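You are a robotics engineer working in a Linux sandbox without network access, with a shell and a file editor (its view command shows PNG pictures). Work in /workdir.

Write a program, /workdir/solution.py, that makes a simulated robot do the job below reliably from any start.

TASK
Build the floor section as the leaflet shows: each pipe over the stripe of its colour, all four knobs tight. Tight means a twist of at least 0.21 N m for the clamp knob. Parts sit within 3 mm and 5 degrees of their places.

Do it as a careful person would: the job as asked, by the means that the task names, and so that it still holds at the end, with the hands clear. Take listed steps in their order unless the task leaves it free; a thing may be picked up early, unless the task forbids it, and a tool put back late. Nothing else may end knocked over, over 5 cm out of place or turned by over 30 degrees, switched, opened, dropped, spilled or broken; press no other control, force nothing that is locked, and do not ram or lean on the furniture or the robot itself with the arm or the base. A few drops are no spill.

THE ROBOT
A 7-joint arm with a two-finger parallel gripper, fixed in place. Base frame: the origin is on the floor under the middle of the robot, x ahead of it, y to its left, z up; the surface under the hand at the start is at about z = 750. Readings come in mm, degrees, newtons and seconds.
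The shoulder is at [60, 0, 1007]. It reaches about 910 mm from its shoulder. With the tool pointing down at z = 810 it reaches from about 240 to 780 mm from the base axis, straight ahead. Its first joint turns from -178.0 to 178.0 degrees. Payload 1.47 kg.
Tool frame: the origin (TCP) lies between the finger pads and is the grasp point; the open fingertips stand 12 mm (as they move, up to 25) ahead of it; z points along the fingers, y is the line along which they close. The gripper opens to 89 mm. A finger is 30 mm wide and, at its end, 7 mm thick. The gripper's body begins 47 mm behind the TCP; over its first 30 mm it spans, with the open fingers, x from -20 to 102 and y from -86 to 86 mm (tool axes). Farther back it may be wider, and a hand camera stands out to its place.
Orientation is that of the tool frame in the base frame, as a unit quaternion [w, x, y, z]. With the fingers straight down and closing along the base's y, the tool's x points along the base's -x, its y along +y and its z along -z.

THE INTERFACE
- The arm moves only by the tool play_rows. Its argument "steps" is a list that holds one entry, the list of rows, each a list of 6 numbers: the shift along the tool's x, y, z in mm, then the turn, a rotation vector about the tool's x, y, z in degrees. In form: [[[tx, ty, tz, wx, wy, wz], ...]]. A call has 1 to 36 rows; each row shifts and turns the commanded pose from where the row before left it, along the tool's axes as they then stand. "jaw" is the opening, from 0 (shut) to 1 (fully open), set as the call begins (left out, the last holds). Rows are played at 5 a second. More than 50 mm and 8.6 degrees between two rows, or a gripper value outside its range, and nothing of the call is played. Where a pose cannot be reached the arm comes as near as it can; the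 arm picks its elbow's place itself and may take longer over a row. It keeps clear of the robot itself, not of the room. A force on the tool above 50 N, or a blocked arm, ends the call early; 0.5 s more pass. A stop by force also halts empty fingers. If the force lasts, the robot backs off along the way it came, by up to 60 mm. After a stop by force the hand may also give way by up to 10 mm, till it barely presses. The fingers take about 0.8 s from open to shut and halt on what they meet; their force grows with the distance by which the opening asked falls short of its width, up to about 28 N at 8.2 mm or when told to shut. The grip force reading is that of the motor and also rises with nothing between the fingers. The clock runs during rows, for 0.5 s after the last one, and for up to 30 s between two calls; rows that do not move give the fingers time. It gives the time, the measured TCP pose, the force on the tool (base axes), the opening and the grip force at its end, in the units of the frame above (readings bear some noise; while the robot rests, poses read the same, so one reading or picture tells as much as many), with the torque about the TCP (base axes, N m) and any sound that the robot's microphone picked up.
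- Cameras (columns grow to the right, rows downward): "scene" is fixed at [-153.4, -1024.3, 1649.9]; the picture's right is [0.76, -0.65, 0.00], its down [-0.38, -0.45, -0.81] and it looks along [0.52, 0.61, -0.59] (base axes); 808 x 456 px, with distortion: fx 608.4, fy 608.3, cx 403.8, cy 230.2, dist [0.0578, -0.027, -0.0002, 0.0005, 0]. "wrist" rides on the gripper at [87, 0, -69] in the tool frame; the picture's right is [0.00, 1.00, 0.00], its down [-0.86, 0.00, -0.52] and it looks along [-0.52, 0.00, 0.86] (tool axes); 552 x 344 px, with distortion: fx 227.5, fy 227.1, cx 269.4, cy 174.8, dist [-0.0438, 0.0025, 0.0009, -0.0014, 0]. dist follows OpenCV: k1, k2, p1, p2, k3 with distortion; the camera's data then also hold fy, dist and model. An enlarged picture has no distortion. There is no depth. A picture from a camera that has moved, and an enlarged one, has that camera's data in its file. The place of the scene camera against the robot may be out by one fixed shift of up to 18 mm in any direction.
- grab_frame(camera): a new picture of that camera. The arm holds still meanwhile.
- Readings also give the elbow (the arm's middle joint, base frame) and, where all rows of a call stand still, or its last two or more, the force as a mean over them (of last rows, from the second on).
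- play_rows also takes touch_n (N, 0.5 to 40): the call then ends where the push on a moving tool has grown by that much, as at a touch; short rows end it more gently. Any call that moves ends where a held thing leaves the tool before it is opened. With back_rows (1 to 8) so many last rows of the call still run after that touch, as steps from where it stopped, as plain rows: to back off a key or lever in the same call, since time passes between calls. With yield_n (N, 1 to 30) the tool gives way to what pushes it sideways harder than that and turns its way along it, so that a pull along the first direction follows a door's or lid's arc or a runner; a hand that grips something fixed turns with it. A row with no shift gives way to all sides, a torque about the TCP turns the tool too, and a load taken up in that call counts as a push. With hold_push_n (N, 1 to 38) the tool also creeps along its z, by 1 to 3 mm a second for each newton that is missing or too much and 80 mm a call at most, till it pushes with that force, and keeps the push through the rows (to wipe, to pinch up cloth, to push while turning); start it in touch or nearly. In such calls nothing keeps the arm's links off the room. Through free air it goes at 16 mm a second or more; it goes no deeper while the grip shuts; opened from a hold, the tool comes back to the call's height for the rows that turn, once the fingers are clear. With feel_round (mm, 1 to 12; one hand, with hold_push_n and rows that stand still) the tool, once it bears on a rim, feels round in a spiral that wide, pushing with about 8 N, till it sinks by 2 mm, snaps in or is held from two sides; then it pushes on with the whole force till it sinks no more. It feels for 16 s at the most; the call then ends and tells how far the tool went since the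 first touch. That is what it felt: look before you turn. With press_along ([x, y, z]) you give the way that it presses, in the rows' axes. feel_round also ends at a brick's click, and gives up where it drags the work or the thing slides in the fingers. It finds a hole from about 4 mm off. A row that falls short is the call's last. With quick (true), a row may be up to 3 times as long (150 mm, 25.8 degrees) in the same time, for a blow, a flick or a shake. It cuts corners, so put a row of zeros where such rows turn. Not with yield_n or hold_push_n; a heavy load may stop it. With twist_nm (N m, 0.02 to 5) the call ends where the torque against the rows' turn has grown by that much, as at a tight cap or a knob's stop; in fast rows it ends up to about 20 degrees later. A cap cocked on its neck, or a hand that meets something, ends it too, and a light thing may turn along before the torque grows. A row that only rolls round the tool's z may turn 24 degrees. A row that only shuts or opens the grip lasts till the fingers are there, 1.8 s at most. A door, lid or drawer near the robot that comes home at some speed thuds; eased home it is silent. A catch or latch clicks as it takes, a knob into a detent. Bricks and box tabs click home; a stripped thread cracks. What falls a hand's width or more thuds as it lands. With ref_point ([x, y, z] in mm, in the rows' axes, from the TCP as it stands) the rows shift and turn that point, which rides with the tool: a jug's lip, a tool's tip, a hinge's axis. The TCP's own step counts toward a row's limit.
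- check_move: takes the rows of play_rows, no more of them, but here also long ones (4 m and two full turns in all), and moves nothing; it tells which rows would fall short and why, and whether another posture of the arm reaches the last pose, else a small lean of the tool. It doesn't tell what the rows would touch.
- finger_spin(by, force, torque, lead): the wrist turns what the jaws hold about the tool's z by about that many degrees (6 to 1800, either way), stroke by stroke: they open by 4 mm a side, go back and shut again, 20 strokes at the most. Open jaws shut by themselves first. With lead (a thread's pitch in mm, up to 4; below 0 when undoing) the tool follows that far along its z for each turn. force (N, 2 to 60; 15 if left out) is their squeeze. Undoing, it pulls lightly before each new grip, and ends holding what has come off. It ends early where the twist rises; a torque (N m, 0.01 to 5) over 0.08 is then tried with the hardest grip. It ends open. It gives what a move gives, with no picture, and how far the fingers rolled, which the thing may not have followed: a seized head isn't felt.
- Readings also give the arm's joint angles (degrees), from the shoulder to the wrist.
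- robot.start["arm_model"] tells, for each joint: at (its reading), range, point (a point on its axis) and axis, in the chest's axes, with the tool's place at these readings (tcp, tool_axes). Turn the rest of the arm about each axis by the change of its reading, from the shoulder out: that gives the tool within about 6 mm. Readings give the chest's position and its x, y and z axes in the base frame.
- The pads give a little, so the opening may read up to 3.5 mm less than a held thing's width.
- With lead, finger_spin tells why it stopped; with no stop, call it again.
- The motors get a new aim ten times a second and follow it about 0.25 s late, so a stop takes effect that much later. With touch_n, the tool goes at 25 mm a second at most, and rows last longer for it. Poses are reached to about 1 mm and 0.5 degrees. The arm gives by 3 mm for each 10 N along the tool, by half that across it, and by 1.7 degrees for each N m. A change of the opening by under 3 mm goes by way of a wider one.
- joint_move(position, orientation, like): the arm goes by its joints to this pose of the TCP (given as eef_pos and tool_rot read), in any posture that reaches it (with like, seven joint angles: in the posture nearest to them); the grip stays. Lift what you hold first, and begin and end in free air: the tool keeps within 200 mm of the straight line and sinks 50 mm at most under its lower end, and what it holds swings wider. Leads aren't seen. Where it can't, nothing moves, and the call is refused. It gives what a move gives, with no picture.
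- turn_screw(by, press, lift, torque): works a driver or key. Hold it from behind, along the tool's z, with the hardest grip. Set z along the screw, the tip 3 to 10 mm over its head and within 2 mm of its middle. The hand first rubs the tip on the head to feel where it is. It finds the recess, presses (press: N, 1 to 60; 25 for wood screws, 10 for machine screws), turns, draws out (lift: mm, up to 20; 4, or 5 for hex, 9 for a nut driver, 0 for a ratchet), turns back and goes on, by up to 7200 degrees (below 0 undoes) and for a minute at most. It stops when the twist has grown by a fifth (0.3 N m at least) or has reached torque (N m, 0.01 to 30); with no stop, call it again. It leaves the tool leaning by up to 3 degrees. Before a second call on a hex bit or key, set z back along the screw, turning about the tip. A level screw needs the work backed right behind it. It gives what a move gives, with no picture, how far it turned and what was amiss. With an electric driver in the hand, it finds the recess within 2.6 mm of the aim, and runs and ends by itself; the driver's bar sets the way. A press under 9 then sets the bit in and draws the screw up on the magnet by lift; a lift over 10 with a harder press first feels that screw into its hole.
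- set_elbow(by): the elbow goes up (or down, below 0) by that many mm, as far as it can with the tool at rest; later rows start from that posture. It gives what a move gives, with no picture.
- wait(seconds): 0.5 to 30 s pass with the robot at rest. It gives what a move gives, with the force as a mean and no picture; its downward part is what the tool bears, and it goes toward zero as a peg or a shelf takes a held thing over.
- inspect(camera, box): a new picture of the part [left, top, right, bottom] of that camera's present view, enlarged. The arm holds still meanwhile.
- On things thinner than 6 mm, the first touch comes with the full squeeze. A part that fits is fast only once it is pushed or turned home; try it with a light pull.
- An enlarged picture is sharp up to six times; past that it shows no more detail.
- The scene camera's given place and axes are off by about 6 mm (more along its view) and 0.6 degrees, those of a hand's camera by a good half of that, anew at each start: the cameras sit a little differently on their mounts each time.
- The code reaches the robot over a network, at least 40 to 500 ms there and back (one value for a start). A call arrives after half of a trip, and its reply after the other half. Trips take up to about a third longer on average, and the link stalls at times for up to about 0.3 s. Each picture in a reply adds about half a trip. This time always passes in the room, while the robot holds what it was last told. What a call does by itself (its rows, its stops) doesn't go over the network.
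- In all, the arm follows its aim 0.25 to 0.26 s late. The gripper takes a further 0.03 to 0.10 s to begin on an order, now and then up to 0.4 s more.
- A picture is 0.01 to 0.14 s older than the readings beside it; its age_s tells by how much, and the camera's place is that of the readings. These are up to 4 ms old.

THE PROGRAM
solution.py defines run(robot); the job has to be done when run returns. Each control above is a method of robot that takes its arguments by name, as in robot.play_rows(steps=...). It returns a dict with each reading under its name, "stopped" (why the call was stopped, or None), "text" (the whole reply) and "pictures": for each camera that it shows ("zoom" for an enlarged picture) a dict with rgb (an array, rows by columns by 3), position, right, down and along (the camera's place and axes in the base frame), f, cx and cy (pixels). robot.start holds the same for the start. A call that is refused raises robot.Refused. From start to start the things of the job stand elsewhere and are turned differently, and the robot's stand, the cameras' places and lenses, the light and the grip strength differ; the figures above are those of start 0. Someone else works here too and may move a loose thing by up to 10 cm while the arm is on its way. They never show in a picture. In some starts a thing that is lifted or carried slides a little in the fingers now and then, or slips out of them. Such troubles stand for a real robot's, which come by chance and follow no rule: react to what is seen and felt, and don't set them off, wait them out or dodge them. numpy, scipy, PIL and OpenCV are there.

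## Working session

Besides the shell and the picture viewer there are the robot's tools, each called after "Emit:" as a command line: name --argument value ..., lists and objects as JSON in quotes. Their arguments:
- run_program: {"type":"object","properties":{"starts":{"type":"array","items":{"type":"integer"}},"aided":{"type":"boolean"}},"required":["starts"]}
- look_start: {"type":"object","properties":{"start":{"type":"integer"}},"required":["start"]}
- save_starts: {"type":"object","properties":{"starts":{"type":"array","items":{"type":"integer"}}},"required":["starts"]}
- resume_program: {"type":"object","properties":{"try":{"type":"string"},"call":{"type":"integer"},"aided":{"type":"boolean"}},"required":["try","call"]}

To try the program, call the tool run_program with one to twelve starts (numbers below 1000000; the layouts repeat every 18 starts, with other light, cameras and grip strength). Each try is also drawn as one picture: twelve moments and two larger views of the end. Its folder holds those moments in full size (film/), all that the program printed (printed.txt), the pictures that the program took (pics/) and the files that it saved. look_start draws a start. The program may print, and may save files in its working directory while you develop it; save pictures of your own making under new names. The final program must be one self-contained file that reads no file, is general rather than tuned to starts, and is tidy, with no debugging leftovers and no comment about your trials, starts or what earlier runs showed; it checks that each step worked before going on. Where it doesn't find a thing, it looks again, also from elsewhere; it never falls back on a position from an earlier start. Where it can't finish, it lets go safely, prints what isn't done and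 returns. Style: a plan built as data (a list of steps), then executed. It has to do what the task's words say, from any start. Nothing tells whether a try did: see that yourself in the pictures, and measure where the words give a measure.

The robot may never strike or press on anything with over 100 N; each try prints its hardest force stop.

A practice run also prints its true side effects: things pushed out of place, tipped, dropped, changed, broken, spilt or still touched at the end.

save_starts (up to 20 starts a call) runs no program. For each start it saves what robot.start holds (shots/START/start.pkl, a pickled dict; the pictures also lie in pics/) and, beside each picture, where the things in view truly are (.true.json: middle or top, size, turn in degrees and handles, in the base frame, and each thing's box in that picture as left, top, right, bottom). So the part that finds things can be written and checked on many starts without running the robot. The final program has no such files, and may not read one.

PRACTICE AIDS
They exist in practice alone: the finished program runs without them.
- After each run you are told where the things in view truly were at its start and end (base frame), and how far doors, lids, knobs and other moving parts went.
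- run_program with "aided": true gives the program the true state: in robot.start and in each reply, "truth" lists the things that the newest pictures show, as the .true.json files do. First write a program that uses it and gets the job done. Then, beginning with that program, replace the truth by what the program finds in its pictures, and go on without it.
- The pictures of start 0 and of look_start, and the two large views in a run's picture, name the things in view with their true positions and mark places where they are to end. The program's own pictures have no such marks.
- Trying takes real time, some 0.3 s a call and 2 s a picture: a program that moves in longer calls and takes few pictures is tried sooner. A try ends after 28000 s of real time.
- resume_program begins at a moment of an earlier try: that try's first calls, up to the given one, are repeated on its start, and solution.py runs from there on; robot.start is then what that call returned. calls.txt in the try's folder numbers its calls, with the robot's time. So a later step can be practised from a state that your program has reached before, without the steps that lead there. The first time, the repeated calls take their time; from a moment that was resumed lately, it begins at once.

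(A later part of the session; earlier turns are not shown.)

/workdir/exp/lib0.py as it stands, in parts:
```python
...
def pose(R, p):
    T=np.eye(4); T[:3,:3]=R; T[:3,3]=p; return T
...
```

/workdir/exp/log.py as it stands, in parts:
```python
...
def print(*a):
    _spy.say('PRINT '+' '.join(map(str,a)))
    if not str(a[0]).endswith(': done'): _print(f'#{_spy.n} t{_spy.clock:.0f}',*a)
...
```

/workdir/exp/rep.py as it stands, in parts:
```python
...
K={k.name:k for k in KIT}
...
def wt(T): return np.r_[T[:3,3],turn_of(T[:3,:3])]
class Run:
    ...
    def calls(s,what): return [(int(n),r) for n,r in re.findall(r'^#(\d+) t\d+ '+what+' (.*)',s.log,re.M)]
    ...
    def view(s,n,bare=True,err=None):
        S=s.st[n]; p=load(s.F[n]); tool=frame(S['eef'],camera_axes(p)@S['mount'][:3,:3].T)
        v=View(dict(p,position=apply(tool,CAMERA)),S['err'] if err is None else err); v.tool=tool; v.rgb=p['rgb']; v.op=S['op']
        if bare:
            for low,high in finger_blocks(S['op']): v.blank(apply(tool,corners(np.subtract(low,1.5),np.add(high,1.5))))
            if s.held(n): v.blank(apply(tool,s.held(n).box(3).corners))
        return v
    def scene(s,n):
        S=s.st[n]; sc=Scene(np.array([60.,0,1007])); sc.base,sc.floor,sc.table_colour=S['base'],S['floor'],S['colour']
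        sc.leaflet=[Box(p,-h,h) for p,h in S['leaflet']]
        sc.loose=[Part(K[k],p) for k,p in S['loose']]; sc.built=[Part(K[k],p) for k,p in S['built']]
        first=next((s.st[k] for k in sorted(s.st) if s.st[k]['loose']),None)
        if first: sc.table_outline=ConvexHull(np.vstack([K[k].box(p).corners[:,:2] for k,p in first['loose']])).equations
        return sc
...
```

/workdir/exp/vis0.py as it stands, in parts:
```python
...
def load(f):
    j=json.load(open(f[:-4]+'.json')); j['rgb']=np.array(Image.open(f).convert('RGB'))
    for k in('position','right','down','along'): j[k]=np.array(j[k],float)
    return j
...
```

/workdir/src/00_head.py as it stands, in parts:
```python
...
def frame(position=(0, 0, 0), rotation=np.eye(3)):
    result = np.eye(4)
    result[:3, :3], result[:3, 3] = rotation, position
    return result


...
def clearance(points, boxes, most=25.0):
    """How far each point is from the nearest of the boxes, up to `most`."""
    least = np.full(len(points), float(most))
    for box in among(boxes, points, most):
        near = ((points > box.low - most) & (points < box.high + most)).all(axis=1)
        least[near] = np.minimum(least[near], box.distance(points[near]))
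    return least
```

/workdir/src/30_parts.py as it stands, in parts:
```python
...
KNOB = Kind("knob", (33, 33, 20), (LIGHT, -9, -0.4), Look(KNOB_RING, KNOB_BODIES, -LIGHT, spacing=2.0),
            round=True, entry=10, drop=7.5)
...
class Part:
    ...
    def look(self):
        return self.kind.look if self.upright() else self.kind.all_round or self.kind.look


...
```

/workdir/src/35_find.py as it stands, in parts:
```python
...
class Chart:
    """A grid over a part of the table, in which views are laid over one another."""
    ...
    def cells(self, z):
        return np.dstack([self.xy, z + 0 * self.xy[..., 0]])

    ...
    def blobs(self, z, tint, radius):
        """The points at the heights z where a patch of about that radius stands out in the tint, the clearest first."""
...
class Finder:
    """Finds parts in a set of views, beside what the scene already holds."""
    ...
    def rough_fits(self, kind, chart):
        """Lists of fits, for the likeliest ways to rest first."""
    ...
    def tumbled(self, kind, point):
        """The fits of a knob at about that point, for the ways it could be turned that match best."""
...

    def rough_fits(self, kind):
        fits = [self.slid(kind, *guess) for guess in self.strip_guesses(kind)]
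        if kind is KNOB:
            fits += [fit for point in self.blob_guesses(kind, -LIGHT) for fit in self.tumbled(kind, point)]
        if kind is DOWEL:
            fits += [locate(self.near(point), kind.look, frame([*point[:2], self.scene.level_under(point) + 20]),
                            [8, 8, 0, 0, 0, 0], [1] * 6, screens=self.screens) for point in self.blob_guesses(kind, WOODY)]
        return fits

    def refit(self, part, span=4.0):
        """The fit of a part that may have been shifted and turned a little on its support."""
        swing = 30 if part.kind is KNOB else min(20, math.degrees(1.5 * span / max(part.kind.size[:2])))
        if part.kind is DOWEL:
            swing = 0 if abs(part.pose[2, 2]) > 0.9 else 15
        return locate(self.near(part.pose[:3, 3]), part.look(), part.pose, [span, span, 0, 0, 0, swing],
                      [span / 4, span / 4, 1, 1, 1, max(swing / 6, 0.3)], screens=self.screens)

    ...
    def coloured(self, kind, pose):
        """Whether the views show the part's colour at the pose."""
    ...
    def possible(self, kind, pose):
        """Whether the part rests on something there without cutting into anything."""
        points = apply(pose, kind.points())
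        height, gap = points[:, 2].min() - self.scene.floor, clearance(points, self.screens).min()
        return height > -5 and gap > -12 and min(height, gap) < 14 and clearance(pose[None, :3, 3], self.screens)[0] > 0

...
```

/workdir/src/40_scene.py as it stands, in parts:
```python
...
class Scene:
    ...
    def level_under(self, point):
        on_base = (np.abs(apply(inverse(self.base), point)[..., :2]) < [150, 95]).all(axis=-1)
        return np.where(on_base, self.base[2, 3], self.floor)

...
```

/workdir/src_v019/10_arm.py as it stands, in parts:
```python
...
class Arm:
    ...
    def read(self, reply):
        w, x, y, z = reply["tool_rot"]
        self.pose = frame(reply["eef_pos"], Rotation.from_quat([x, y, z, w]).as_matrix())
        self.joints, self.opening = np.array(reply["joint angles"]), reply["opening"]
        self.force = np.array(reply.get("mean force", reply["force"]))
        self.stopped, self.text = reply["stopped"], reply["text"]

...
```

```bash
cd /workdir && cat src/50_rig.py
```

```text
# ----------------------------------------------------------------------------- moving and looking

class Rig:
    """The arm with its camera and with what it holds."""

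    def __init__(self, robot):
        self.robot, self.arm = robot, Arm(robot)
        self.scene = Scene(self.arm.chain.shoulder)
        self.planner = Planner(self.arm.chain, self.scene)
        picture = robot.start["pictures"]["wrist"]
        self.frame_size = np.array(picture["rgb"].shape[1::-1])
        self.mount_error = np.zeros(6)
        self.mount = frame(CAMERA, self.arm.pose[:3, :3].T @ camera_axes(picture))
        self.focal, self.centre = picture["f"], np.array([picture["cx"], picture["cy"]])
        self.held = None  # a part, with its pose in the tool's axes

    def hold(self, part):
        self.held = part
        half = np.divide(part.kind.size, 2) if part else None
        self.planner.load = apply(part.pose, shell(-half, half, 20)) if part else np.zeros((0, 3))

    def free_move(self, rows, opening=None):
        if rows and not self.arm.play(rows, opening):
            raise Trouble(self.arm.stopped)

    def rise(self):
        """Straight up to where the hand may travel."""
        arm = self.arm
        top = self.planner.raised(arm.aim)
        if top[2, 3] > arm.aim[2, 3] + 1:
            self.free_move(between(arm.aim, shifted(arm.aim, UP * 6), 3) + between(shifted(arm.aim, UP * 6), top, 30))
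        if not arm.aim_known or abs(arm.joints[2]) > 25:
            arm.jump(arm.aim)

    def travel(self, goal, opening=None):
        """To the raised pose above the goal, where the hand comes to rest."""
        self.rise()
        goal = self.planner.raised(goal)
        self.free_move(self.planner.route(self.arm.aim, goal) + [goal] * 2, opening)

    def lower(self, goal, guarded, force=4.0):
        """Down to the goal, feeling for a touch over the last `guarded` mm. Tells how far above it a touch came, or 0."""
        arm = self.arm
        if arm.aim[2, 3] > goal[2, 3] + guarded + 1:
            self.free_move(between(arm.aim, shifted(goal, UP * guarded), 25))
        above = shifted(goal, UP * (arm.aim[2, 3] - goal[2, 3]))
        rows = between(arm.aim, above, 4, 1) + between(above, goal, 4)
        if not arm.play(rows, touch_n=force) and "row's line" not in arm.text:
            raise Trouble(arm.stopped)
        return arm.pose[2, 3] - goal[2, 3] if arm.stopped else 0.0

    def press(self, z, force):
        """Straight down to the height z or to a touch, slowly at first."""
        arm = self.arm
        end = frame([*arm.aim[:2, 3], z], arm.aim[:3, :3])
        slow = shifted(arm.aim, -UP * min(7.5, arm.aim[2, 3] - z))
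        if not arm.play(between(arm.aim, slow, 1.5) + between(slow, end, 3), touch_n=force) and "row's line" not in arm.text:
            raise Trouble(arm.stopped)

    def shoot(self, points, bare=True):
        """An enlarged picture of the points; with `bare`, the fingers and their load are blanked out."""
        seen = apply(inverse(self.arm.pose @ self.mount), points)
        spots = np.clip(seen[:, :2] / np.maximum(seen[:, 2:], 1) * self.focal + self.centre, 0, self.frame_size)
        low, high = spots.min(axis=0) - 4, spots.max(axis=0) + 4
        size = self.frame_size * np.clip(((high - low) / self.frame_size).max(), 1 / 6, 1)
        corner = np.clip((low + high - size) / 2, 0, self.frame_size - size)
        reply = self.robot.inspect(camera="wrist", box=[int(value) for value in (*corner, *(corner + size))])
        picture = reply["pictures"]["zoom"]
        tool = frame(self.arm.pose[:3, 3], camera_axes(picture) @ self.mount[:3, :3].T)
        view = View(dict(picture, position=apply(tool, CAMERA)), self.mount_error)  # in the frame of the arm's readings
        view.tool = tool
        if bare:
            for low, high in finger_blocks(self.arm.opening):
                view.blank(apply(view.tool, corners(np.subtract(low, 1.5), np.add(high, 1.5))))
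            if self.held:
                view.blank(apply(view.tool, self.held.box(3).corners))
        return view

    def look(self, points, distance, heading=None):
        """Goes where the camera sees the points from that distance and takes a picture; None if it can't."""
        middle = (points.min(axis=0) + points.max(axis=0)) / 2
        heading = self.arm.chain.bearing(middle) if heading is None else heading
        pose = self.planner.viewpoint(middle, distance, heading)
        if pose is None:
            return None
        self.travel(pose)
        return self.shoot(points)

    def look_over(self, place, distance, headings):
        """Wide views of the table round a place, from these sides."""
        views, patch = [], ring(distance * 0.44, self.scene.floor + 15, place[:2])
        for heading in headings:
            try:
                views.append(self.look(patch, distance, heading))
            except Trouble as trouble:
                print(f"a view is left out: {trouble}")
        return [view for view in views if view]


# ----------------------------------------------------------------------------- the survey

def calibrate(views, base, screens):
    """The error of the camera's mount and the pose of the base that fit all the views which show the base."""
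    fits = [(view, locate([view], BASE, base, [14, 14, 0, 0, 0, 2], [1.5, 1.5, 1, 1, 1, 1], screens=screens,
                          freedom=[9, 9, 9, 0, 0, 3])) for view in views]
    fits = [(view, fit.pose) for view, fit in fits if fit.count > 150 and fit.support > 0.7]
    if len(fits) < 3:
        raise Trouble("too few views show the base")
    error = np.zeros(6)

    def errors(values, traces):
        for view in views:
            view.correct(values[:6])
        pose = nudged(base, np.r_[values[6:8], 0, 0, 0, values[8]])
        return np.concatenate([misfit(view, pose, traced) + values[9] for (view, _), traced in zip(fits, traces)]
                              + [values[:3] / 3, values[3:6] / 0.35])

    for reach in (1.5, 1, 1):
        traces = [trace(view, BASE, pose, reach, screens) for view, pose in fits]
        values = least_squares(errors, np.r_[error, np.zeros(4)], args=(traces,), loss="soft_l1", f_scale=0.5).x
        if np.median(np.abs(errors(values, traces))) > 0.5:
            raise Trouble("the views of the base do not agree")
        error, base = values[:6], nudged(base, np.r_[values[6:8], 0, 0, 0, values[8]])
        fits = [(view, base) for view, _ in fits]
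    return error, base


class Surveyor:
    """Finds the base, the leaflet and the loose parts."""

    def __init__(self, rig):
        self.rig, self.scene = rig, rig.scene
        self.rounds = 0

    def begin(self):
        rig, arm, scene = self.rig, self.rig.arm, self.scene
        rig.free_move(between(arm.aim, frame([*arm.aim[:2, 3], TABLE + 350], arm.aim[:3, :3]), 45))
        arm.jump(frame([400, 20, TABLE + 365], pointing(0, 12)))
        views = [self.find_base()]
        self.find_leaflet()
        views += rig.look_over(scene.base[:3, 3], 260, arm.chain.bearing(scene.base[:3, 3]) + np.array([115, -115, 0]))
        self.feel_base()
        self.calibrate_camera(views)
        views += self.table_views()
        self.calibrate_camera(views)
        self.take_stock(views, KIT)

    def find_base(self):
        top = TABLE + BASE_THICKNESS
        for place in [(470, 20), (470, 200), (470, -200), (580, 0), (360, 0)]:
            for view in self.rig.look_over(place, 430, [0]):
                chart = Chart(np.subtract(place, 260), np.add(place, 260))
                fits = [locate([view], COLOURED_STRIPES, level([*xy, top], yaw), [5, 5, 0, 0, 0, 2], [1] * 6,
                               freedom=[9, 9, 9, 0, 0, 3])
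                        for xy, yaw in chart.matches([view], top, COLOURED_STRIPES, range(0, 360, 2), 5)]
                best = max(fits, key=lambda fit: fit.support * (fit.count > 220), default=None)
                if best and best.support > 0.7:
                    self.scene.base = level([*best.pose[:2, 3], top], yaw_of(best.pose))
                    return view
        raise Trouble("the base is not to be seen")

    def find_leaflet(self):
        """The leaflet stands behind the base; till it is seen, that whole strip is kept clear of."""
        scene = self.scene
        guess = level([scene.base[0, 3] + 150, scene.base[1, 3], TABLE])
        scene.set_leaflet(shifted(guess, [20, 0, 0]), 60)
        for distance in (400, 470):
            view = self.rig.look(apply(guess, LEAFLET.body * [1, 1.4, 1]), distance, 0)
            fit = view and locate([view], LEAFLET, guess, [70, 110, 0, 0, 0, 16], [6, 6, 1, 1, 1, 2],
                                  freedom=[30, 30, 8, 0, 3, 10])
            if fit and fit.support > 0.35:
                scene.set_leaflet(level([*fit.pose[:2, 3], TABLE], yaw_of(fit.pose)), 6)
                return

    def feel_base(self):
        """Finds the height of the base, and so that of the table, by a touch."""
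        rig, scene = self.rig, self.scene
        bearing = rig.arm.chain.bearing(scene.base[:3, 3])
        touch = frame(scene.base[:3, 3] + UP * (tip_length(0) - 12), pointing(bearing + wrap(yaw_of(scene.base) - bearing, 90)))
        rig.travel(touch, 0)
        if not rig.lower(touch, 26, 3):
            raise Trouble("the base is not felt where it is seen")
        scene.base[2, 3] = rig.arm.pose[2, 3] - tip_length(0)
        scene.floor = scene.base[2, 3] - BASE_THICKNESS

    def calibrate_camera(self, views):
        self.rig.mount_error, self.scene.base = calibrate(views, self.scene.base, self.scene.boxes())

    def table_views(self):
        """Looks over the whole table within reach, each time from somewhat different places."""
        scene, chain, middle = self.scene, self.rig.arm.chain, self.scene.base[1, 3]
        share, farther = [(0, 0), (0.5, 60), (-0.3, -50)][self.rounds % 3]
        self.rounds += 1
        views = []
        for radius, reach, count, heading in ((680, -54, 8, 0), (460, 62, 7, 0), (250, -60, 5, 100)):
            for bearing in np.linspace(reach, -reach, count) + share * 2 * reach / count + middle / 12:
                place = chain.from_polar([radius + farther, bearing, scene.floor, 0, 0, 0])[:3, 3]
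                if clearance(place[None], scene.leaflet)[0] > 20:
                    views += self.rig.look_over(place, 340, [bearing + heading])
        return views

    def survey(self, kinds):
        self.take_stock(self.table_views(), kinds)

    def take_stock(self, views, kinds):
        scene, middle = self.scene, self.scene.base[1, 3]
        chart = Chart((150, middle - 660), (880, middle + 680), scene.leaflet)
        if scene.table_colour is None:
            colours = np.concatenate([chart.colour(view, scene.floor)[::5, ::5].reshape(-1, 3) for view in views])
            scene.table_colour = np.nanmedian(colours - colours.mean(axis=1, keepdims=True), axis=0)
        scene.update(views, chart, kinds)
        if scene.table_outline is None:
            feet = np.vstack([box.corners[:, :2] for box in scene.boxes()[len(scene.leaflet):]])
            scene.table_outline = ConvexHull(feet).equations
            scene.taken += [part.box(20) for part in scene.of_kind(RED_PIPE) + scene.of_kind(BLUE_PIPE)]  # their rest

    def search(self, kind, place):
        """Looks for parts of that kind round a place."""
        views = self.rig.look_over(place, 330, self.rig.arm.chain.bearing(place) + np.array([-130, -45, 45, 130]))
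        reach = 150 + max(kind.size) / 2
        self.scene.update(views, Chart(place[:2] - reach, place[:2] + reach, self.scene.leaflet), [kind])

    def track_base(self):
        """Fits the base anew as seen from here. If it isn't where it was, it is sought round about (then False)."""
        scene = self.scene
        look, view = scene.section_look(), self.rig.shoot(scene.section()[0].corners)
        fit = locate([view], look, scene.base, [4, 4, 0, 0, 0, 2], [1, 1, 1, 1, 1, 0.5], screens=scene.boxes())
        if fit.support < 0.45 or fit.count < 40:
            views = self.rig.look_over(scene.base[:3, 3], 400, [-70, 70])
            for spans, steps in (([120, 120, 0, 0, 0, 36], [5, 5, 1, 1, 1, 2]), ([4, 4, 0, 0, 0, 2], [1, 1, 1, 1, 1, 0.5])):
                fit = locate(views, look, scene.base, spans, steps, screens=scene.section())
                former, scene.base = scene.base, fit.pose
            if fit.support < 0.45:
                scene.base = former
                raise Trouble("the base is not to be made out")
            return False
        scene.base = fit.pose
        return True
```

```bash
cd /workdir && cat src/60_build.py
```

```text
# ----------------------------------------------------------------------------- building

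ATTEMPTS = 8       # for each step
PITCH = 1.25       # of the studs' thread
TIGHT = 0.32       # N m, with a margin over what the task asks
PLAY = 2.0         # how far from its place a part is accepted
PECKS = [(0, 0), (1.1, 0), (-1.1, 0), (0, 1.1), (0, -1.1), (2.2, 0), (-2.2, 0)]  # along and across the pads


def viewing_distance(kind):
    return max(200, 1.2 * kind.size[0] + 20)


def squared(pose, kind):
    """The pose of a part in the tool after the pads have centred it and turned it parallel to themselves."""
    rotation = pose[:3, :3]
    if not (kind.round and abs(rotation[1, 2]) < 0.3):
        across = rotation[:, np.abs(rotation[1]).argmax()]
        rotation = turn(np.degrees(np.cross(across * np.sign(across[1]), [0, 1, 0]))) @ rotation
    return frame(pose[:3, 3] * [1, 0, 1], rotation)


class Builder:
    def __init__(self, robot):
        self.rig = Rig(robot)
        self.arm, self.scene, self.planner = self.rig.arm, self.rig.scene, self.rig.planner
        self.surveyor = Surveyor(self.rig)
        self.failures = (Trouble, robot.Refused)
        self.origin = None  # where the held part was taken from

    # ---- one step

    def carry_out(self, step):
        action = {"fit": self.fit, "tighten": self.tighten}[step.action]
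        for _ in range(ATTEMPTS):
            try:
                if action(step):
                    return True
            except self.failures as trouble:
                print(f"{step.action} {step.name}: {trouble}")
                self.recover()
        return False

    def fit(self, step):
        """Seats a part for the step, or only moves one to where it can be gripped better (then False)."""
        self.make_room(step)
        if not self.scene.of_kind(step.kind):
            self.surveyor.survey([step.kind])
        seat = self.scene.base @ step.seat
        parts = sorted(self.scene.of_kind(step.kind), key=lambda part: apart(part.pose, self.scene.base))
        parts = [part for part in parts if apart(part.pose, seat) < 30] or parts
        if not parts:
            raise Trouble("no such part is to be seen")
        seats, moves = [seat @ turned for turned in step.kind.turns()], []
        for part in parts:
            moves += filter(None, [self.planner.best_move(part, seats, step.kind.drop, step.kind is KNOB)])
            if moves and moves[-1].cost < 4:
                break
        if not moves:
            self.shift(parts, seats)
            return False
        move = min(moves, key=lambda move: move.cost)
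        variant = inverse(self.scene.base) @ move.target
        self.take(move)
        self.insert(step, variant)
        if step.kind is KNOB:
            self.screw_down()
        else:
            self.let_go(move.grip.width)
        self.check_seat(step)
        return True

    def make_room(self, step):
        """Moves aside the parts that would be hemmed in once this step is done."""
        scene, planner = self.scene, self.planner
        coming = step.kind.box(scene.base @ step.seat)
        for part in list(scene.loose):
            if (part.kind not in (step.kind, HOLDER) and coming.distance(part.box().corners).min() < 200
                    and planner.hemmed_in(part, scene.section() + [coming]) and not planner.hemmed_in(part, scene.section())):
                move = planner.way_round(part, [])
                if move:
                    self.move_aside(move)

    def shift(self, parts, goals):
        """Sets one of the parts down on a free spot."""
        for part in parts:
            move = self.planner.way_round(part, goals, part.kind.drop)
            if move:
                return self.move_aside(move)
        raise Trouble("the hand can't get at the part")

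    def move_aside(self, move):
        self.check_bare(move.part, move.target)
        self.take(move)
        self.set_down(move.target)

    def check_bare(self, part, spot):
        half = np.divide(part.kind.size, 2) + 10
        patch = apply(spot, shell(-half, half, 4)) * [1, 1, 0] + UP * self.scene.floor
        view = self.rig.look(patch, 1.3 * viewing_distance(part.kind))
        if view:
            for box in self.scene.boxes():
                patch = patch[~box.hides(view.eye, patch)]
            if table_like(view.colour(patch) - view.brightness() - self.scene.table_colour) > 0.97:
                return
        self.scene.taken.append(part.kind.box(spot))
        raise Trouble("the spot chosen for a new grip is not bare")

    # ---- taking and letting go

    def take(self, move):
        rig, arm, scene = self.rig, self.arm, self.scene
        part, grip, kind = move.part, move.grip, move.part.kind
        pose = grip.on(part.pose)
        view = rig.look(part.box(8).corners, viewing_distance(kind), yaw_of(pose))
        if view:
            seen = scene.finder([view], part).polish(kind, part.pose)
            if not (seen and seen.support > 0.5):
                self.surveyor.search(kind, part.pose[:3, 3])
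                raise Trouble("the part is not where it was seen before")
            pose = shifted(pose, seen.pose[:3, 3] - part.pose[:3, 3]) if kind.round and part.upright() else grip.on(seen.pose)
            part.pose = seen.pose
        rig.travel(pose, grip.opening)
        short = rig.lower(pose, max(kind.depth + 15, scene.floor + 95 - pose[2, 3]))
        if short > 3:
            part.missed.append(pose)
            raise Trouble(f"the hand touched something {short:.0f} mm above the grip")
        arm.grip(0)
        if abs(arm.opening - grip.width) > 3.5:
            part.missed.append(pose)
            closed_at = arm.opening
            arm.grip(grip.opening)
            raise Trouble(f"the fingers closed to {closed_at:.0f} mm, not to {grip.width:.0f}")
        scene.loose.remove(part)
        self.origin = part.pose
        rig.hold(Part(kind, squared(inverse(arm.pose) @ part.pose, kind)))
        rig.rise()

    def check_hold(self, beside=np.zeros((0, 3))):
        """Sees how the part sits in the fingers now. Gives the view, which also shows the points `beside`."""
        rig, held, kind = self.rig, self.rig.held, self.rig.held.kind
        if self.arm.opening < 3:
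            raise Trouble("the fingers are empty")
        points = apply(self.arm.pose, np.clip(held.box(8).corners, [-45, -60, -60], [105, 60, 60]))
        view = rig.shoot(np.vstack([points, beside]), bare=False)
        fingers = [Box(view.tool, np.subtract(low, 1), np.add(high, 1)) for low, high in finger_blocks(self.arm.opening)]
        look, pose, axes = kind.look.anywhere(), view.tool @ held.pose, view.tool[:3, :3]
        pads = apply(view.tool, [0, 0, tip_length(self.arm.opening) - kind.depth / 2])
        sag = lambda z, angle: shifted(frame(pads, turn(axes[:, 1] * angle)) @ shifted(pose, -pads), -UP * z)
        fits = [settle([view], look, sag(z, angle), [0.1, 0.2, 3, 0, 2, 0], 1.5, axes, fingers, pads)
                for z, angle in ((0, 0), (3, 0), (6, 0), (0, 4), (0, -4), (3, 4), (3, -4), (0, 9), (0, -9))]
        fit = max(fits, key=lambda fit: fit.support + 0.12 * (fit is fits[0]))
        self.debug = (fits[0], fit, fit is not fits[0])
        if fit.support < 0.45:
            raise Trouble("the part is not to be made out in the fingers")
        rig.hold(Part(kind, inverse(view.tool) @ fit.pose))
        return view

    def let_go(self, width):
        self.arm.grip(min(width + RELEASE, FULL_OPENING))
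        self.rig.hold(None)
        self.rig.rise()

    def set_down(self, spot):
        rig, held = self.rig, self.rig.held
        goal = spot @ inverse(held.pose)
        rig.travel(goal)
        rig.lower(shifted(goal, -3 * UP), 40, 2)
        placed = self.arm.pose @ held.pose
        self.scene.loose.append(Part(held.kind, frame([*placed[:2, 3], spot[2, 3]], spot[:3, :3])))
        self.let_go(self.arm.opening + 1)

    def recover(self):
        """Gets the hand free and clear after a failed attempt."""
        rig = self.rig
        try:
            lately = self.arm.lately
            if rig.held:
                self.arm.play([self.arm.aim] * 3)
            if rig.held and self.arm.opening < 3:
                kind, place = rig.held.kind, (lately @ rig.held.pose)[:3, 3]
                rig.hold(None)
                self.surveyor.search(kind, place)
            elif rig.held:
                self.set_down(self.origin)
            rig.rise()
        except self.failures as trouble:
            print(f"while getting clear: {trouble}")

    # ---- seating

    def insert(self, step, variant):
        """Brings the held part over its seat and down into it."""
        rig, arm, scene, kind = self.rig, self.arm, self.scene, step.kind
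        for _ in range(3):
            rig.travel(scene.base @ variant @ inverse(rig.held.pose))
            while not self.surveyor.track_base():
                rig.travel(scene.base @ variant @ inverse(rig.held.pose))
            seat = scene.base @ step.seat
            if kind is DOWEL:
                self.check_hold()
                hover = shifted(scene.base @ variant @ inverse(rig.held.pose), UP * (kind.entry + 20))
                rig.free_move(between(arm.aim, hover, 25) + [hover] * 2)
            view = self.check_hold(apply(seat, ring(12, 0)))
            target = scene.base @ variant
            if kind.landmark:
                mark = locate([view], kind.landmark, seat, [3, 3, 0, 0, 0, 0], [0.5] * 6, screens=[kind.box(view.tool @ rig.held.pose)])
                self.debug = (mark, seat)
                if mark.support > 0.6 and mark.count > 12:
                    target = shifted(target, mark.pose[:3, 3] - seat[:3, 3])
            if self.peck(target @ inverse(rig.held.pose), kind):
                return
        raise Trouble("it does not go in")

    def peck(self, goal, kind):
        """Presses the held part down at the goal and, where it is blocked, a little to each side. True once it is in."""
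        rig, arm = self.rig, self.arm
        hover, axes = shifted(goal, UP * (kind.entry + 4)), turn([0, 0, yaw_of(goal)])
        if rig.lower(hover, 12) > 2:
            return False
        for offset in PECKS:
            spot = shifted(hover, axes @ [*offset, 0])
            if any(offset):
                rig.free_move(between(arm.aim, frame([*arm.aim[:2, 3], hover[2, 3]], arm.aim[:3, :3]), 5))
            arm.home_in(spot)
            rig.press(goal[2, 3] + (kind is KNOB) * 5 - 2, 7)
            gap = arm.pose[2, 3] - goal[2, 3]
            if kind is not KNOB and 1.5 < gap < kind.entry - 1:
                rig.press(goal[2, 3] - 2, 9)
                gap = arm.pose[2, 3] - goal[2, 3]
            self.note(f"peck {offset} gap {gap:.1f}")
            if gap <= max(kind.drop + 1.3, 6):
                return True
        return False

    def note(self, text):
        pass

    def check_seat(self, step):
        """Looks at the seated part. If it is out of place it counts as loose again."""
        scene, kind = self.scene, step.kind
        part = Part(kind, scene.base @ step.seat)
        scene.loose.append(part)
        for heading in yaw_of(self.arm.aim) + np.array([0, 90, -90]):
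            view = self.rig.look(part.box(8).corners, viewing_distance(kind), heading)
            self.surveyor.track_base()
            seat = scene.base @ step.seat
            swing = {KNOB: 30, DOWEL: 0}.get(kind, 3)
            fit = locate([view], kind.look.anywhere(), seat, [6, 6, 0, 0, 0, swing], [0.75, 0.75, 1, 1, 1, 4 if kind is KNOB else 1],
                         screens=scene.boxes(part))
            if fit.support >= 0.6:
                break
        self.debug = (fit, inverse(seat) @ fit.pose)
        part.pose = fit.pose
        if fit.support < 0.6:
            scene.loose.remove(part)
            self.surveyor.search(kind, seat[:3, 3])
            raise Trouble("the part is not to be seen in its place")
        if not kind.landmark and (apart(fit.pose, seat) > (PLAY if kind not in (JOIST, BATTEN) else 4) or abs(wrap(yaw_of(fit.pose) - yaw_of(seat))) > 3):
            raise Trouble(f"the part sits {apart(fit.pose, seat):.1f} mm from its place")
        scene.loose.remove(part)
        scene.built.append(Part(kind, step.seat if kind is DOWEL else inverse(scene.base) @ fit.pose))

    # ---- the knobs

    def screw_down(self):
        """Spins the knob under the hand till it is tight. True if the twist rose to the torque."""
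        arm = self.arm
        self.rig.hold(None)
        for _ in range(5):
            arm.spin(by=1440, lead=PITCH, torque=TIGHT)
            tight = "torque asked for" in arm.text
            if tight:
                break
        self.rig.rise()
        return tight

    def tighten(self, step):
        """Tries a knob again, now that the whole section has settled under all four."""
        rig, scene = self.rig, self.scene
        knob = min((part for part in scene.built if part.kind is KNOB), key=lambda part: apart(part.pose, step.seat))
        part = Part(KNOB, scene.base @ knob.pose)
        scene.built.remove(knob)
        move = self.planner.best_move(part, [part.pose], straight=True)
        view = move and rig.look(part.box(8).corners, viewing_distance(KNOB), yaw_of(move.grip.on(part.pose)))
        seen = view and scene.finder([view]).polish(KNOB, part.pose)
        scene.built.append(knob)
        if not seen:
            raise Trouble("the knob is not to be seen or reached")
        pose = shifted(move.grip.on(part.pose), seen.pose[:3, 3] - part.pose[:3, 3])
        rig.travel(pose, move.grip.opening)
        if rig.lower(pose, 20) > 3:
            raise Trouble("the hand touched something above the knob")
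        self.arm.home_in(pose)
        self.arm.grip(0)
        if not self.screw_down():
            raise Trouble("the twist does not rise")
        return True


def run(robot):
    builder, plan = Builder(robot), leaflet_plan()
    try:
        builder.surveyor.begin()
        while plan and builder.carry_out(plan[0]):
            step = plan.pop(0)
            print(f"{step.action} {step.name}: done")
    except builder.failures as trouble:
        print(trouble)
    builder.recover()
    builder.arm.move(shifted(builder.arm.aim, 60 * UP))
    print("Not done: " + ", ".join(f"{step.action} {step.name}" for step in plan) if plan else "The floor section is built.")
```

```bash
cd /workdir && for f in exp/log.py exp/drop.py exp/data.py exp/short.py exp/noknob.py exp/keep.sh exp/build.sh exp/rep.py exp/f1.py exp/f3.py; do echo "=== $f"; cat $f; done; df -h /workdir | tail -1
```

```text
=== exp/log.py

# ---- development logging
import time as _time, pickle as _pickle
np.set_printoptions(suppress=True,linewidth=200,precision=1)
_STD=('clock','eef_pos','tool_rot','force','moment','opening','grasp_force','joint angles','elbow','chest position','chest axes',"joints allow a turn about the tool's z of",'mean force')
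class _Spy:
    def __init__(s,robot): s.r=robot; s.start=robot.start; s.Refused=robot.Refused; s.n=0; s.pic=0; s.clock=0; s.truth=None; s.f=open('log.txt','w'); s.b=None; s.state={}
    def __getattr__(s,name):
        def call(**k):
            s.n+=1
            try: r=getattr(s.r,name)(**k)
            except s.Refused as e:
                s.say(f'REFUSED {name} {e}'); raise
            s.clock=r.get('clock',s.clock)
            if name=='inspect':
                s.pic+=1; s.truth=r.get('truth'); b=s.b; sc=b.scene
                P=lambda ps:[(p.kind.name,p.pose.copy()) for p in ps]
                s.state[s.n]=dict(eef=b.arm.pose[:3,3].copy(),op=b.arm.opening,mount=b.rig.mount,err=b.rig.mount_error,base=None if sc.base is None else sc.base.copy(),floor=sc.floor,colour=sc.table_colour,
                    leaflet=[(x.pose,x.half) for x in sc.leaflet],loose=P(sc.loose),built=P(sc.built),held=P([b.rig.held] if b.rig.held else []),truth=s.truth)
                _pickle.dump(s.state,open('state.pkl','wb'))
            else:
                extra=[l.replace("the force on the tool changed by as much as was asked; the commanded pose now lies on the row's line, as far along as the tool got",'TOUCH') for l in r['text'].split('\n') if l.split(':')[0] not in _STD and 'stops so far' not in l and not l.startswith('truth')]
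                o={a:b for a,b in k.items() if a not in('steps','position','orientation','like')}
                s.f.write(f"   #{s.n} t{s.clock:.0f} {name} {len(k['steps'][0]) if 'steps' in k else ''} {o} {r['eef_pos']} F{r['force']} op{r['opening']} g{r['grasp_force']} {str(extra or '')[:400]}\n"); s.f.flush()
            return r
        return call
    def say(s,t): s.f.write(f'#{s.n} t{s.clock:.0f} {t}\n'); s.f.flush()
_spy=None
def _tw(T): return np.r_[T[:3,3],turn_of(T[:3,:3])]
def _wrap(cls,name,fmt,always=False):
    old=getattr(cls,name)
    def new(self,*a,**k):
        before=_spy.b and _spy.b.rig.held; r=None; ok=False
        if always: self.debug=None
        try:
            r=old(self,*a,**k); ok=True
            return r
        finally:
            if ok or (always and self.debug):
                _spy.before=before
                try: _spy.say(f'{name} '+fmt(self,r,*a,**k))
                except Exception as e: _spy.say(f'{name} logfail {e!r}')
    setattr(cls,name,new)
_print=print
def print(*a):
    _spy.say('PRINT '+' '.join(map(str,a)))
    if not str(a[0]).endswith(': done'): _print(f'#{_spy.n} t{_spy.clock:.0f}',*a)
def _parts(sc,ks): return ' | '.join(f'{p.kind.name} {p.pose[:3,3]} {yaw_of(p.pose):.0f} {p.support:.2f}{"" if p.upright() else "L"}' for p in sc.loose if p.kind in ks)
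def _true(kind,P):
    T=[t for t in _spy.truth or [] if t['name'].endswith(kind.name)]
    if not T: return ''
    t=min(T,key=lambda t:length(P[:3,3]-t['centre'])); return f" TRUE-est {t['centre']-P[:3,3]} tilt {t['tilt']}"
def _hold(s,r,*a):
    still,slid,moved=s.debug; H=_spy.before.pose; T=s.arm.pose
    f=lambda F:f'{F.support:.2f} {(inverse(T)@F.pose)[:3,3]-H[:3,3]} r{turn_of((inverse(T)@F.pose)[:3,:3]@H[:3,:3].T)[1]:.1f}'
    return f'{_spy.before.kind.name} still {f(still)} slid {f(slid)} {"MOVED" if moved else ""}'+_true(_spy.before.kind,T@H)
_wrap(Surveyor,'take_stock',lambda s,r,v,k:_parts(s.scene,k))
_wrap(Surveyor,'search',lambda s,r,k,p:_parts(s.scene,[k]))
_wrap(Surveyor,'calibrate_camera',lambda s,r,o:f'{s.rig.mount_error.round(2).tolist()} base {_tw(s.scene.base)}')
_wrap(Surveyor,'track_base',lambda s,r,*a,**k:f'{r} {np.r_[s.scene.base[:2,3],yaw_of(s.scene.base)].round(2).tolist()}')
_wrap(Builder,'take',lambda s,r,m:f'{m.part.kind.name} at {_tw(m.part.pose)} cost {m.cost:.1f} held {_tw(s.rig.held.pose)}'+_true(m.part.kind,m.part.pose))
_wrap(Builder,'check_hold',_hold,True)
_wrap(Builder,'check_seat',lambda s,r,st:f'{st.name} sup {s.debug[0].support:.2f} n {s.debug[0].count} d {_tw(s.debug[1])[[0,1,5]]}',True)
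_wrap(Arm,'home_in',lambda s,r,g:f'{_tw(inverse(g)@s.pose).round(2).tolist()} aim {_tw(inverse(g)@s.aim)}')
_peck=Builder.peck
def _p(s,g,k):
    if k.landmark: _spy.say(f'mark {s.debug[0].support:.2f} n {s.debug[0].count} {(s.debug[0].pose-s.debug[1])[:2,3]}')
    return _peck(s,g,k)
Builder.peck=_p
Builder.note=lambda s,t:_spy.say(t)
_init=Builder.__init__
def _i(s,r): _init(s,r); _spy.b=s
Builder.__init__=_i
_run=run
def run(robot):
    global _spy
    _spy=_Spy(robot); t=_time.process_time()
    _run(_spy)
    _print('calls',_spy.n,'pics',_spy.pic,'clock',_spy.clock,'cpu',round(_time.process_time()-t))
=== exp/drop.py

# ---- practice harness: lets go of a part at a random row of its carry
import random as _random
_drop={'plan':{},'left':None,'rng':None}
_play=Arm.play
def _dplay(s,poses,opening=None,**o):
    b=_spy.b
    if b and b.rig.held and _drop['left'] is not None and not o and opening is None:
        if _drop['left']<len(poses):
            k=_drop['left']; _drop['left']=None; r=_drop['rng']
            if k>0 and not _play(s,poses[:k]): return False
            here=s.aim; low=apply(here,b.planner.load)[:,2].min()-b.scene.floor
            amount=min(1,low/80)*(3 if max(b.rig.held.kind.size)>100 else 12)
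            _play(s,between(here,here@frame(rotation=turn([r.uniform(-12,12)*min(1,low/80),r.uniform(-amount,amount),0])),9))
            _play(s,[s.aim]*4,min(89,s.opening+r.choice([3.2,5,12])))
            _play(s,between(s.aim,shifted(here,UP*25),12)+[shifted(here,UP*25)]*2,0)
            s.lately=shifted(here,[r.gauss(0,35),r.gauss(0,35),0])
            _spy.say(f'DROPPED {b.rig.held.kind.name} from {(here@b.rig.held.pose)[:3,3]}')
            s.stopped='harness: the held thing left the tool'
            return False
        _drop['left']-=len(poses)
    return _play(s,poses,opening,**o)
Arm.play=_dplay
_take=Builder.take
def _dtake(s,move):
    if _drop['rng'] is None: _drop['rng']=_random.Random(str(s.rig.robot.start['eef_pos'])+str(s.rig.focal)+_SEED)
    _drop['left']=None; r=_drop['rng']; step=_drop.get('step')
    if step and step.name not in _drop['plan'] and move.part.kind is step.kind:
        _drop['plan'][step.name]=1
        if r.random()<_CHANCE(step):
            try: n=len(s.planner.route(s.planner.raised(move.grip.on(move.part.pose)),s.planner.raised(move.target@move.grip.pose)))
            except Trouble: n=6
            _drop['left']=r.randint(4,7+n)
    _take(s,move)
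Builder.take=_dtake
_carry=Builder.carry_out
def _dcarry(s,step):
    _drop['step']=step
    ok=_carry(s,step); _drop['left']=None
    if not ok and _SKIP: print('SKIPPED',step.name); s.recover(); return True
    return ok
Builder.carry_out=_dcarry
=== exp/data.py

_SEED='a'; _SKIP=True
_CHANCE=lambda step: step.name in ('dowel 4','dowel 5','dowel 6','joist 3','blue pipe 1','guard 2','guard 3','batten 2') or step.kind is KNOB
_fit=Builder.fit
def _once(s,step):
    if _drop.get('lost') is step: raise Trouble('skip')
    return _fit(s,step)
Builder.fit=_once
_search=Surveyor.search
def _s(s,kind,place):
    if str(s.rig.arm.stopped or _drop.pop('flag','')) or True:
        before=list(s.scene.loose); _search(s,kind,place)
        if _drop.pop('was',None): _drop['lost']=_drop['step']; s.scene.loose=before
Surveyor.search=_s
_rec=Builder.recover
def _r(s):
    if s.rig.held and s.arm.opening<3: _drop['was']=1
    _rec(s)
Builder.recover=_r
_survey=Surveyor.survey
def _sv(s,kinds):
    if s.rounds<1: _survey(s,kinds)
Surveyor.survey=_sv
_plan=leaflet_plan
def leaflet_plan(): return [s for s in _plan() if s.action=='fit']
Builder.screw_down=lambda s:(s.let_go(34),True)[1]
ATTEMPTS=3
_pr=print
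def print(*a): _spy.say('PRINT '+' '.join(map(str,a)))
=== exp/short.py

_plan2=leaflet_plan
def leaflet_plan(): return _plan2()[3:5]
=== exp/noknob.py

_plan=leaflet_plan
def leaflet_plan(): return [s for s in _plan() if s.kind is not KNOB]
=== exp/keep.sh
# keeps the pictures of a run where a restart does not remove them
cd /workdir; for d in runs/$1_*; do mkdir -p data/$(basename $d); cp -l $d/pics/*zoom* data/$(basename $d)/ 2>/dev/null || cp $d/pics/*zoom* data/$(basename $d)/; done
=== exp/build.sh
cd /workdir; cat src/*.py "$@" > solution.py; python3 -m py_compile solution.py
=== exp/rep.py
import sys,glob,pickle,json,re,types
sys.path.insert(0,'/workdir/exp')
from vis0 import load
exec(''.join(open(f).read() for f in sorted(glob.glob(__import__("os").environ.get("SRC","/workdir/src")+"/*.py"))))
np.set_printoptions(suppress=True,linewidth=200,precision=1)
K={k.name:k for k in KIT}
def vec(s): return np.array([float(x) for x in re.findall(r'-?\d+\.?\d*(?:e-?\d+)?',s)])
def tw(v): return frame(v[:3],turn(v[3:]))
def wt(T): return np.r_[T[:3,3],turn_of(T[:3,:3])]
class Run:
    def __init__(s,name):
        s.dir='/workdir/runs/'+name; s.st=pickle.load(open(s.dir+'/state.pkl','rb'))
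        s.F=dict(zip(sorted(s.st),sorted(glob.glob(s.dir+'/pics/*zoom.png') or glob.glob('/workdir/data/'+name+'/*zoom.png')))); s.log=open(s.dir+'/log.txt').read()
    def calls(s,what): return [(int(n),r) for n,r in re.findall(r'^#(\d+) t\d+ '+what+' (.*)',s.log,re.M)]
    def held(s,n):
        h=s.st[n]['held']; return Part(K[h[0][0]],h[0][1]) if h else None
    def view(s,n,bare=True,err=None):
        S=s.st[n]; p=load(s.F[n]); tool=frame(S['eef'],camera_axes(p)@S['mount'][:3,:3].T)
        v=View(dict(p,position=apply(tool,CAMERA)),S['err'] if err is None else err); v.tool=tool; v.rgb=p['rgb']; v.op=S['op']
        if bare:
            for low,high in finger_blocks(S['op']): v.blank(apply(tool,corners(np.subtract(low,1.5),np.add(high,1.5))))
            if s.held(n): v.blank(apply(tool,s.held(n).box(3).corners))
        return v
    def scene(s,n):
        S=s.st[n]; sc=Scene(np.array([60.,0,1007])); sc.base,sc.floor,sc.table_colour=S['base'],S['floor'],S['colour']
        sc.leaflet=[Box(p,-h,h) for p,h in S['leaflet']]
        sc.loose=[Part(K[k],p) for k,p in S['loose']]; sc.built=[Part(K[k],p) for k,p in S['built']]
        first=next((s.st[k] for k in sorted(s.st) if s.st[k]['loose']),None)
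        if first: sc.table_outline=ConvexHull(np.vstack([K[k].box(p).corners[:,:2] for k,p in first['loose']])).equations
        return sc
    def truth(s,n,name=''): return [t for t in s.st[n]['truth'] or [] if name in t['name']]
def draw(v,look,pose,col,img=None,screens=()):
    img=v.rgb.copy() if img is None else img
    pts=look.visible(v,pose,screens)[0]
    for u in v.project(apply(pose,pts)): cv2.circle(img,tuple(np.round(u*16).astype(int)),14,col,-1,cv2.LINE_AA,4)
    return img
def sheet(ims,cols=3,scale=.85,out='/workdir/pics/m.png'):
    ims=[cv2.resize(cv2.copyMakeBorder(i[:347,:552],0,max(0,347-i.shape[0]),0,max(0,552-i.shape[1]),0),None,fx=scale,fy=scale,interpolation=cv2.INTER_AREA) for i in ims]
    while len(ims)%cols: ims.append(0*ims[0])
    cv2.imwrite(out,np.vstack([np.hstack(ims[i:i+cols]) for i in range(0,len(ims),cols)])[...,::-1])
if __name__=='__main__':
    R=Run(sys.argv[1]); ims=[]
    for n in sys.argv[4:]:
        im=R.view(int(n)).rgb.copy(); cv2.putText(im,n,(4,18),0,.6,(255,0,0),2); ims.append(im)
    sheet(ims,int(sys.argv[2]),float(sys.argv[3]))
=== exp/f1.py
exec(open('/workdir/exp/show.py').read().split("if __name__==")[0])
import time,os
from multiprocessing import Pool
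def job(i):
    d=D[i]; R=run_of(d); ns=d['pics'][:4]; sc=R.scene(ns[0]); kind=K[d['kind']]
    sc.loose=[p for p in sc.loose if p.kind is not HOLDER]
    views=[R.view(n) for n in ns]; t=time.process_time()
    F=Finder(views,sc); parts=F.find(kind,Chart(views,d['frm'][:2]-250,d['frm'][:2]+250,sc.leaflet),int(os.environ.get('N',1))); t=time.process_time()-t
    im=views[1].rgb.copy(); out=f'{i} {t:.0f}s'
    for p,c in zip(parts,((0,255,0),(255,0,255),(0,255,255))):
        draw(views[1],p.look(),p.pose,c,im); out+=f' | {p.fit.support:.2f} n{p.fit.count} {p.pose[:3,3].round().astype(int)} t{math.degrees(math.acos(np.clip(p.pose[2,2],-1,1))):.0f}'
        for T in d['true']:
            if length(p.pose[:3,3]-T['centre'])<15: out+=f' e{length(p.pose[:3,3]-T["centre"]):.1f}'
    cv2.putText(im,str(i),(4,30),0,1,(255,255,0),2)
    return out,im,[p.pose for p in parts]
if __name__=='__main__':
    ids=[i for i,d in enumerate(D) if d['kind'] in sys.argv[3:] or str(i) in sys.argv[3:]]
    res=Pool(2).map(job,ids,1)
    for r in res: print(r[0])
    found=pickle.load(open('/workdir/exp/found.pkl','rb')) if os.path.exists('/workdir/exp/found.pkl') else {}
    found.update({i:r[2] for i,r in zip(ids,res)}); pickle.dump(found,open('/workdir/exp/found.pkl','wb'))
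    sheet([r[1] for r in res],int(sys.argv[1]),float(sys.argv[2]))
=== exp/f3.py
exec(open('/workdir/exp/rep.py').read().split("if __name__")[0])
import time
from multiprocessing import Pool
def job(name):
    R=Run(name); end=R.calls('take_stock')[0][0]; ns=[n for n in sorted(R.st) if n<=end]; nxt=[n for n in sorted(R.st) if n>end][0]
    sc=R.scene(nxt); old=sc.loose; sc.loose=[]; err=R.st[nxt]['err']
    views=[R.view(n,err=err) for n in ns if n!=ns[1]]; t=time.process_time(); F=Finder(views,sc); out=name[-2:]; new=[]
    for kind in KIT:
        t0=time.process_time(); parts=F.find(kind,Chart(views,(150,sc.base[1,3]-660),(880,sc.base[1,3]+680),sc.leaflet),KIT[kind]); new+=parts; out+=f'\n  {kind.name} {time.process_time()-t0:.0f}s:'
        for p in parts:
            d=min([length(p.pose[:3,3]-o.pose[:3,3]) for o in old if o.kind is kind]+[99]); tilt=math.degrees(math.acos(np.clip(p.pose[2,2],-1,1)))
            out+=f' {p.fit.support:.2f}'+(f'/t{tilt:.0f}' if tilt>1 else '')+(f'(d{d:.0f} {p.pose[:3,3].round().astype(int)})' if d>1.5 else '')
        miss=[o.pose[:3,3].round().astype(int) for o in old if o.kind is kind and min([length(p.pose[:3,3]-o.pose[:3,3]) for p in parts]+[99])>5]
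        if miss: out+=f' MISS {miss}'
    pickle.dump([(p.kind.name,p.pose) for p in new],open(f'/workdir/exp/sv_{name}.pkl','wb'))
    return out.replace('\n ',';')
if __name__=='__main__':
    names=[f'019_start{k}' for k in sys.argv[1:] or (19,21,22,23,24,26,28,30,34)]
    for r in Pool(2).imap(job,names): print(r)
/dev/vda        252G  2.3G   79G   3% /
```

```bash
cd /workdir && python3 - <<'E'
s=open('src/35_find.py').read()
a=s.index("    def rough_fits(self, kind):\n"); b=s.index("    def refit(")
open('src/35_find.py','w').write(s[:a]+s[b:])
E
export OMP_NUM_THREADS=1; time python3 exp/f3.py 19 21 22 23; cat exp/show.py; cat exp/f2.py
```

```text
19; red pipe 4s: 0.92; blue pipe 4s: 0.97; joist 3s: 0.99 0.99 0.96; batten 5s: 0.99 0.92; dowel holder 6s: 0.75(d99 [265 219 762]); guard 2s: 0.97 0.99 0.99; knob 15s: 1.00 1.00 MISS [array([350,  33, 760]), array([204,  58, 760])]; dowel 2s: 0.98 0.93 1.00 0.95 1.00 0.94
21; red pipe 4s: 0.92; blue pipe 7s: 0.83; joist 3s: 0.99 0.97 0.97; batten 5s: 0.99 0.97; dowel holder 4s: 0.83/t7(d5 [263 -13 764]) MISS [array([264, -17, 761])]; guard 2s: 1.00 1.00 1.00; knob 16s: 1.00 1.00(d2 [618 320 762]) 1.00 0.61/t93(d99 [147 511 763]) MISS [array([202, 233, 760])]; dowel 6s: 1.00 1.00 1.00 0.98 0.90 0.68/t3(d2 [196  82 771])
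22; red pipe 5s: 0.99; blue pipe 8s: 0.79; joist 3s: 0.97 0.97 0.93; batten 5s: 0.98 0.97; dowel holder 4s: 0.80/t2(d3 [265 370 759]); guard 2s: 0.99 1.00 0.99; knob 5s: 1.00 1.00(d2 [310 545 762]) 1.00 1.00(d2 [349 481 762]); dowel 6s: 0.99 0.98 1.00 1.00 1.00 0.81
23; red pipe 5s: 0.96; blue pipe 7s: 0.97; joist 4s: 0.96 0.98 0.92; batten 5s: 0.98 0.98; dowel holder 4s: 0.74/t7(d99 [365 320 760]); guard 2s: 0.99 0.99 0.96; knob 5s: 1.00 0.95 1.00 1.00; dowel 2s: 1.00 1.00 0.98 0.93 0.99 0.99
exec(open('/workdir/exp/rep.py').read().split("if __name__")[0])
D=pickle.load(open('/workdir/exp/drops.pkl','rb')); RR={}
def run_of(d): return RR.setdefault(d['run'],None) or RR.__setitem__(d['run'],Run(d['run'])) or RR[d['run']]
if __name__=='__main__':
    ims=[]
    for i,d in enumerate(D):
        if d['kind'] in sys.argv[3:]:
            v=run_of(d).view(d['pics'][1]); im=v.rgb.copy(); cv2.putText(im,str(i),(4,30),0,1,(255,255,0),2)
            u=v.project(np.r_[d['frm'][:2],790]); cv2.circle(im,tuple(u.astype(int)),4,(0,255,0),2); ims.append(im)
    sheet(ims,int(sys.argv[1]),float(sys.argv[2]))
exec(open('/workdir/exp/show.py').read().split("if __name__==")[0])
ims=[]
for i in map(int,sys.argv[1:]):
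    d=D[i]; R=run_of(d); ns=d['pics'][:4]; sc=R.scene(ns[0]); kind=K[d['kind']]; sc.loose=[p for p in sc.loose if p.kind is not HOLDER]
    views=[R.view(n) for n in ns]; F=Finder(views,sc); v=views[1]
    im=v.rgb.copy(); ends,w=F.edges
    for e,x in list(zip(ends,w))[:150]:
        u=v.project(e); h=np.clip((e[:,2].mean()-750)/130,0,1); cv2.line(im,tuple(u[0].astype(int)),tuple(u[1].astype(int)),(255*h,255*(1-h),255),1,cv2.LINE_AA)
    ims.append(im)
    fits=sorted(F.rough_fits(kind),key=Fit.merit,reverse=True); print(i,len(ends),len(fits),[len(x.segments) for x in views])
    im=v.rgb.copy()
    for f,c in list(zip(fits,((0,255,0),(255,0,255),(0,255,255))))[::-1]:
        g=F.finished(kind,f); draw(v,kind.all_round or kind.look,g.pose,c,im)
        print('   ',f'{f.support:.2f} {f.count} -> {g.support:.2f} {g.count}',wt(g.pose),F.coloured(kind,f.pose),F.possible(kind,g.pose))
    ims.append(im)
sheet(ims,4,.85)
real	1m23.557s
user	2m39.438s
sys	0m1.268s
```

```bash
cd /workdir && cat > exp/f4.py <<'E'
exec(open('/workdir/exp/rep.py').read().split("if __name__")[0])
name=f'019_start{sys.argv[1]}'
R=Run(name); end=R.calls('take_stock')[0][0]; ns=[n for n in sorted(R.st) if n<=end]; nxt=[n for n in sorted(R.st) if n>end][0]
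sc=R.scene(nxt); old=sc.loose; err=R.st[nxt]['err']
sc.loose=[Part(K[k],p) for k,p in pickle.load(open(f'/workdir/exp/sv_{name}.pkl','rb')) if k not in('knob','dowel')]
views=[R.view(n,err=err) for n in ns if n!=ns[1]]; F=Finder(views,sc)
chart=Chart(views,(150,sc.base[1,3]-660),(880,sc.base[1,3]+680),sc.leaflet)
kind=KNOB
pts=chart.blobs(sc.level_under(chart.cells(sc.floor))+10,kind.look.tint,16.5)
for p in pts[:25]: print(p,clearance(p[None],F.screens),F.coloured(kind,frame(p)))
print([o.pose[:3,3] for o in old if o.kind is KNOB])
for o in old:
    if o.kind is KNOB:
        print([(round(f.support,2),f.count,wt(f.pose),F.possible(kind,f.pose),F.coloured(kind,f.pose)) for f in F.tumbled(kind,o.pose[:3,3])][:2])
E
export OMP_NUM_THREADS=1; python3 exp/f4.py 19
```

```text
[168.  458.4 760.1] [25.] True
[404.  384.4 760.1] [25.] True
[346.  290.4 760.1] [25.] True
[180.  508.4 760.1] [25.] True
[176.  220.4 760.1] [25.] True
[178.  -91.6 760.1] [25.] True
[ 562.  -699.6  760.1] [25.] True
[178.  160.4 760.1] [25.] True
[178.  -19.6 760.1] [25.] True
[352.   32.4 760.1] [25.] True
[178.  416.4 760.1] [25.] True
[ 178.  -597.6  760.1] [25.] True
[ 176.  -327.6  760.1] [25.] True
[182.   40.4 760.1] [25.] True
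[ 318.  -697.6  760.1] [25.] True
[180.   80.4 760.1] [25.] True
[ 176.  -295.6  760.1] [25.] True
[ 174.  -253.6  760.1] [25.] True
[ 178.  -409.6  760.1] [25.] True
[180.  362.4 760.1] [25.] True
[176.  320.4 760.1] [25.] True
[ 378.  -693.6  760.1] [25.] True
[ 176.  -185.6  760.1] [25.] True
[360.  516.4 760.1] [25.] True
[ 178.  -563.6  760.1] [25.] True
[array([405. , 387.2, 760.1]), array([350.3,  32.9, 760.1]), array([346.5, 293.5, 760.1]), array([203.7,  57.6, 760.1])]
[(1.0, 263, array([404.7, 386.9, 761.4,   0. ,   0.2,   9.8]), np.True_, np.True_), (0.96, 164, array([ 404.7,  386.8,  768.2,   15.3, -179.3,   -3.3]), np.True_, np.True_)]
[(0.98, 199, array([ 350.2,   32.6,  768.1,   -7.2, -179.8,    0.7]), np.True_, np.True_), (0.99, 321, array([350.1,  32.6, 761. ,   0. ,   0.4,  -4.5]), np.True_, np.True_)]
[(1.0, 219, array([346.5, 292.9, 768.4,   4.5, 179.6,   0.3]), np.True_, np.True_), (1.0, 353, array([346.5, 292.9, 761.5,  -0.3,  -0.6,  -2.9]), np.True_, np.True_)]
[(0.85, 319, array([204. ,  57.9, 762. ,   0.5,   0.3,  38.3]), np.True_, np.True_), (0.85, 320, array([204. ,  57.9, 761.9,   0.1,   0. , -16.3]), np.True_, np.True_)]
```

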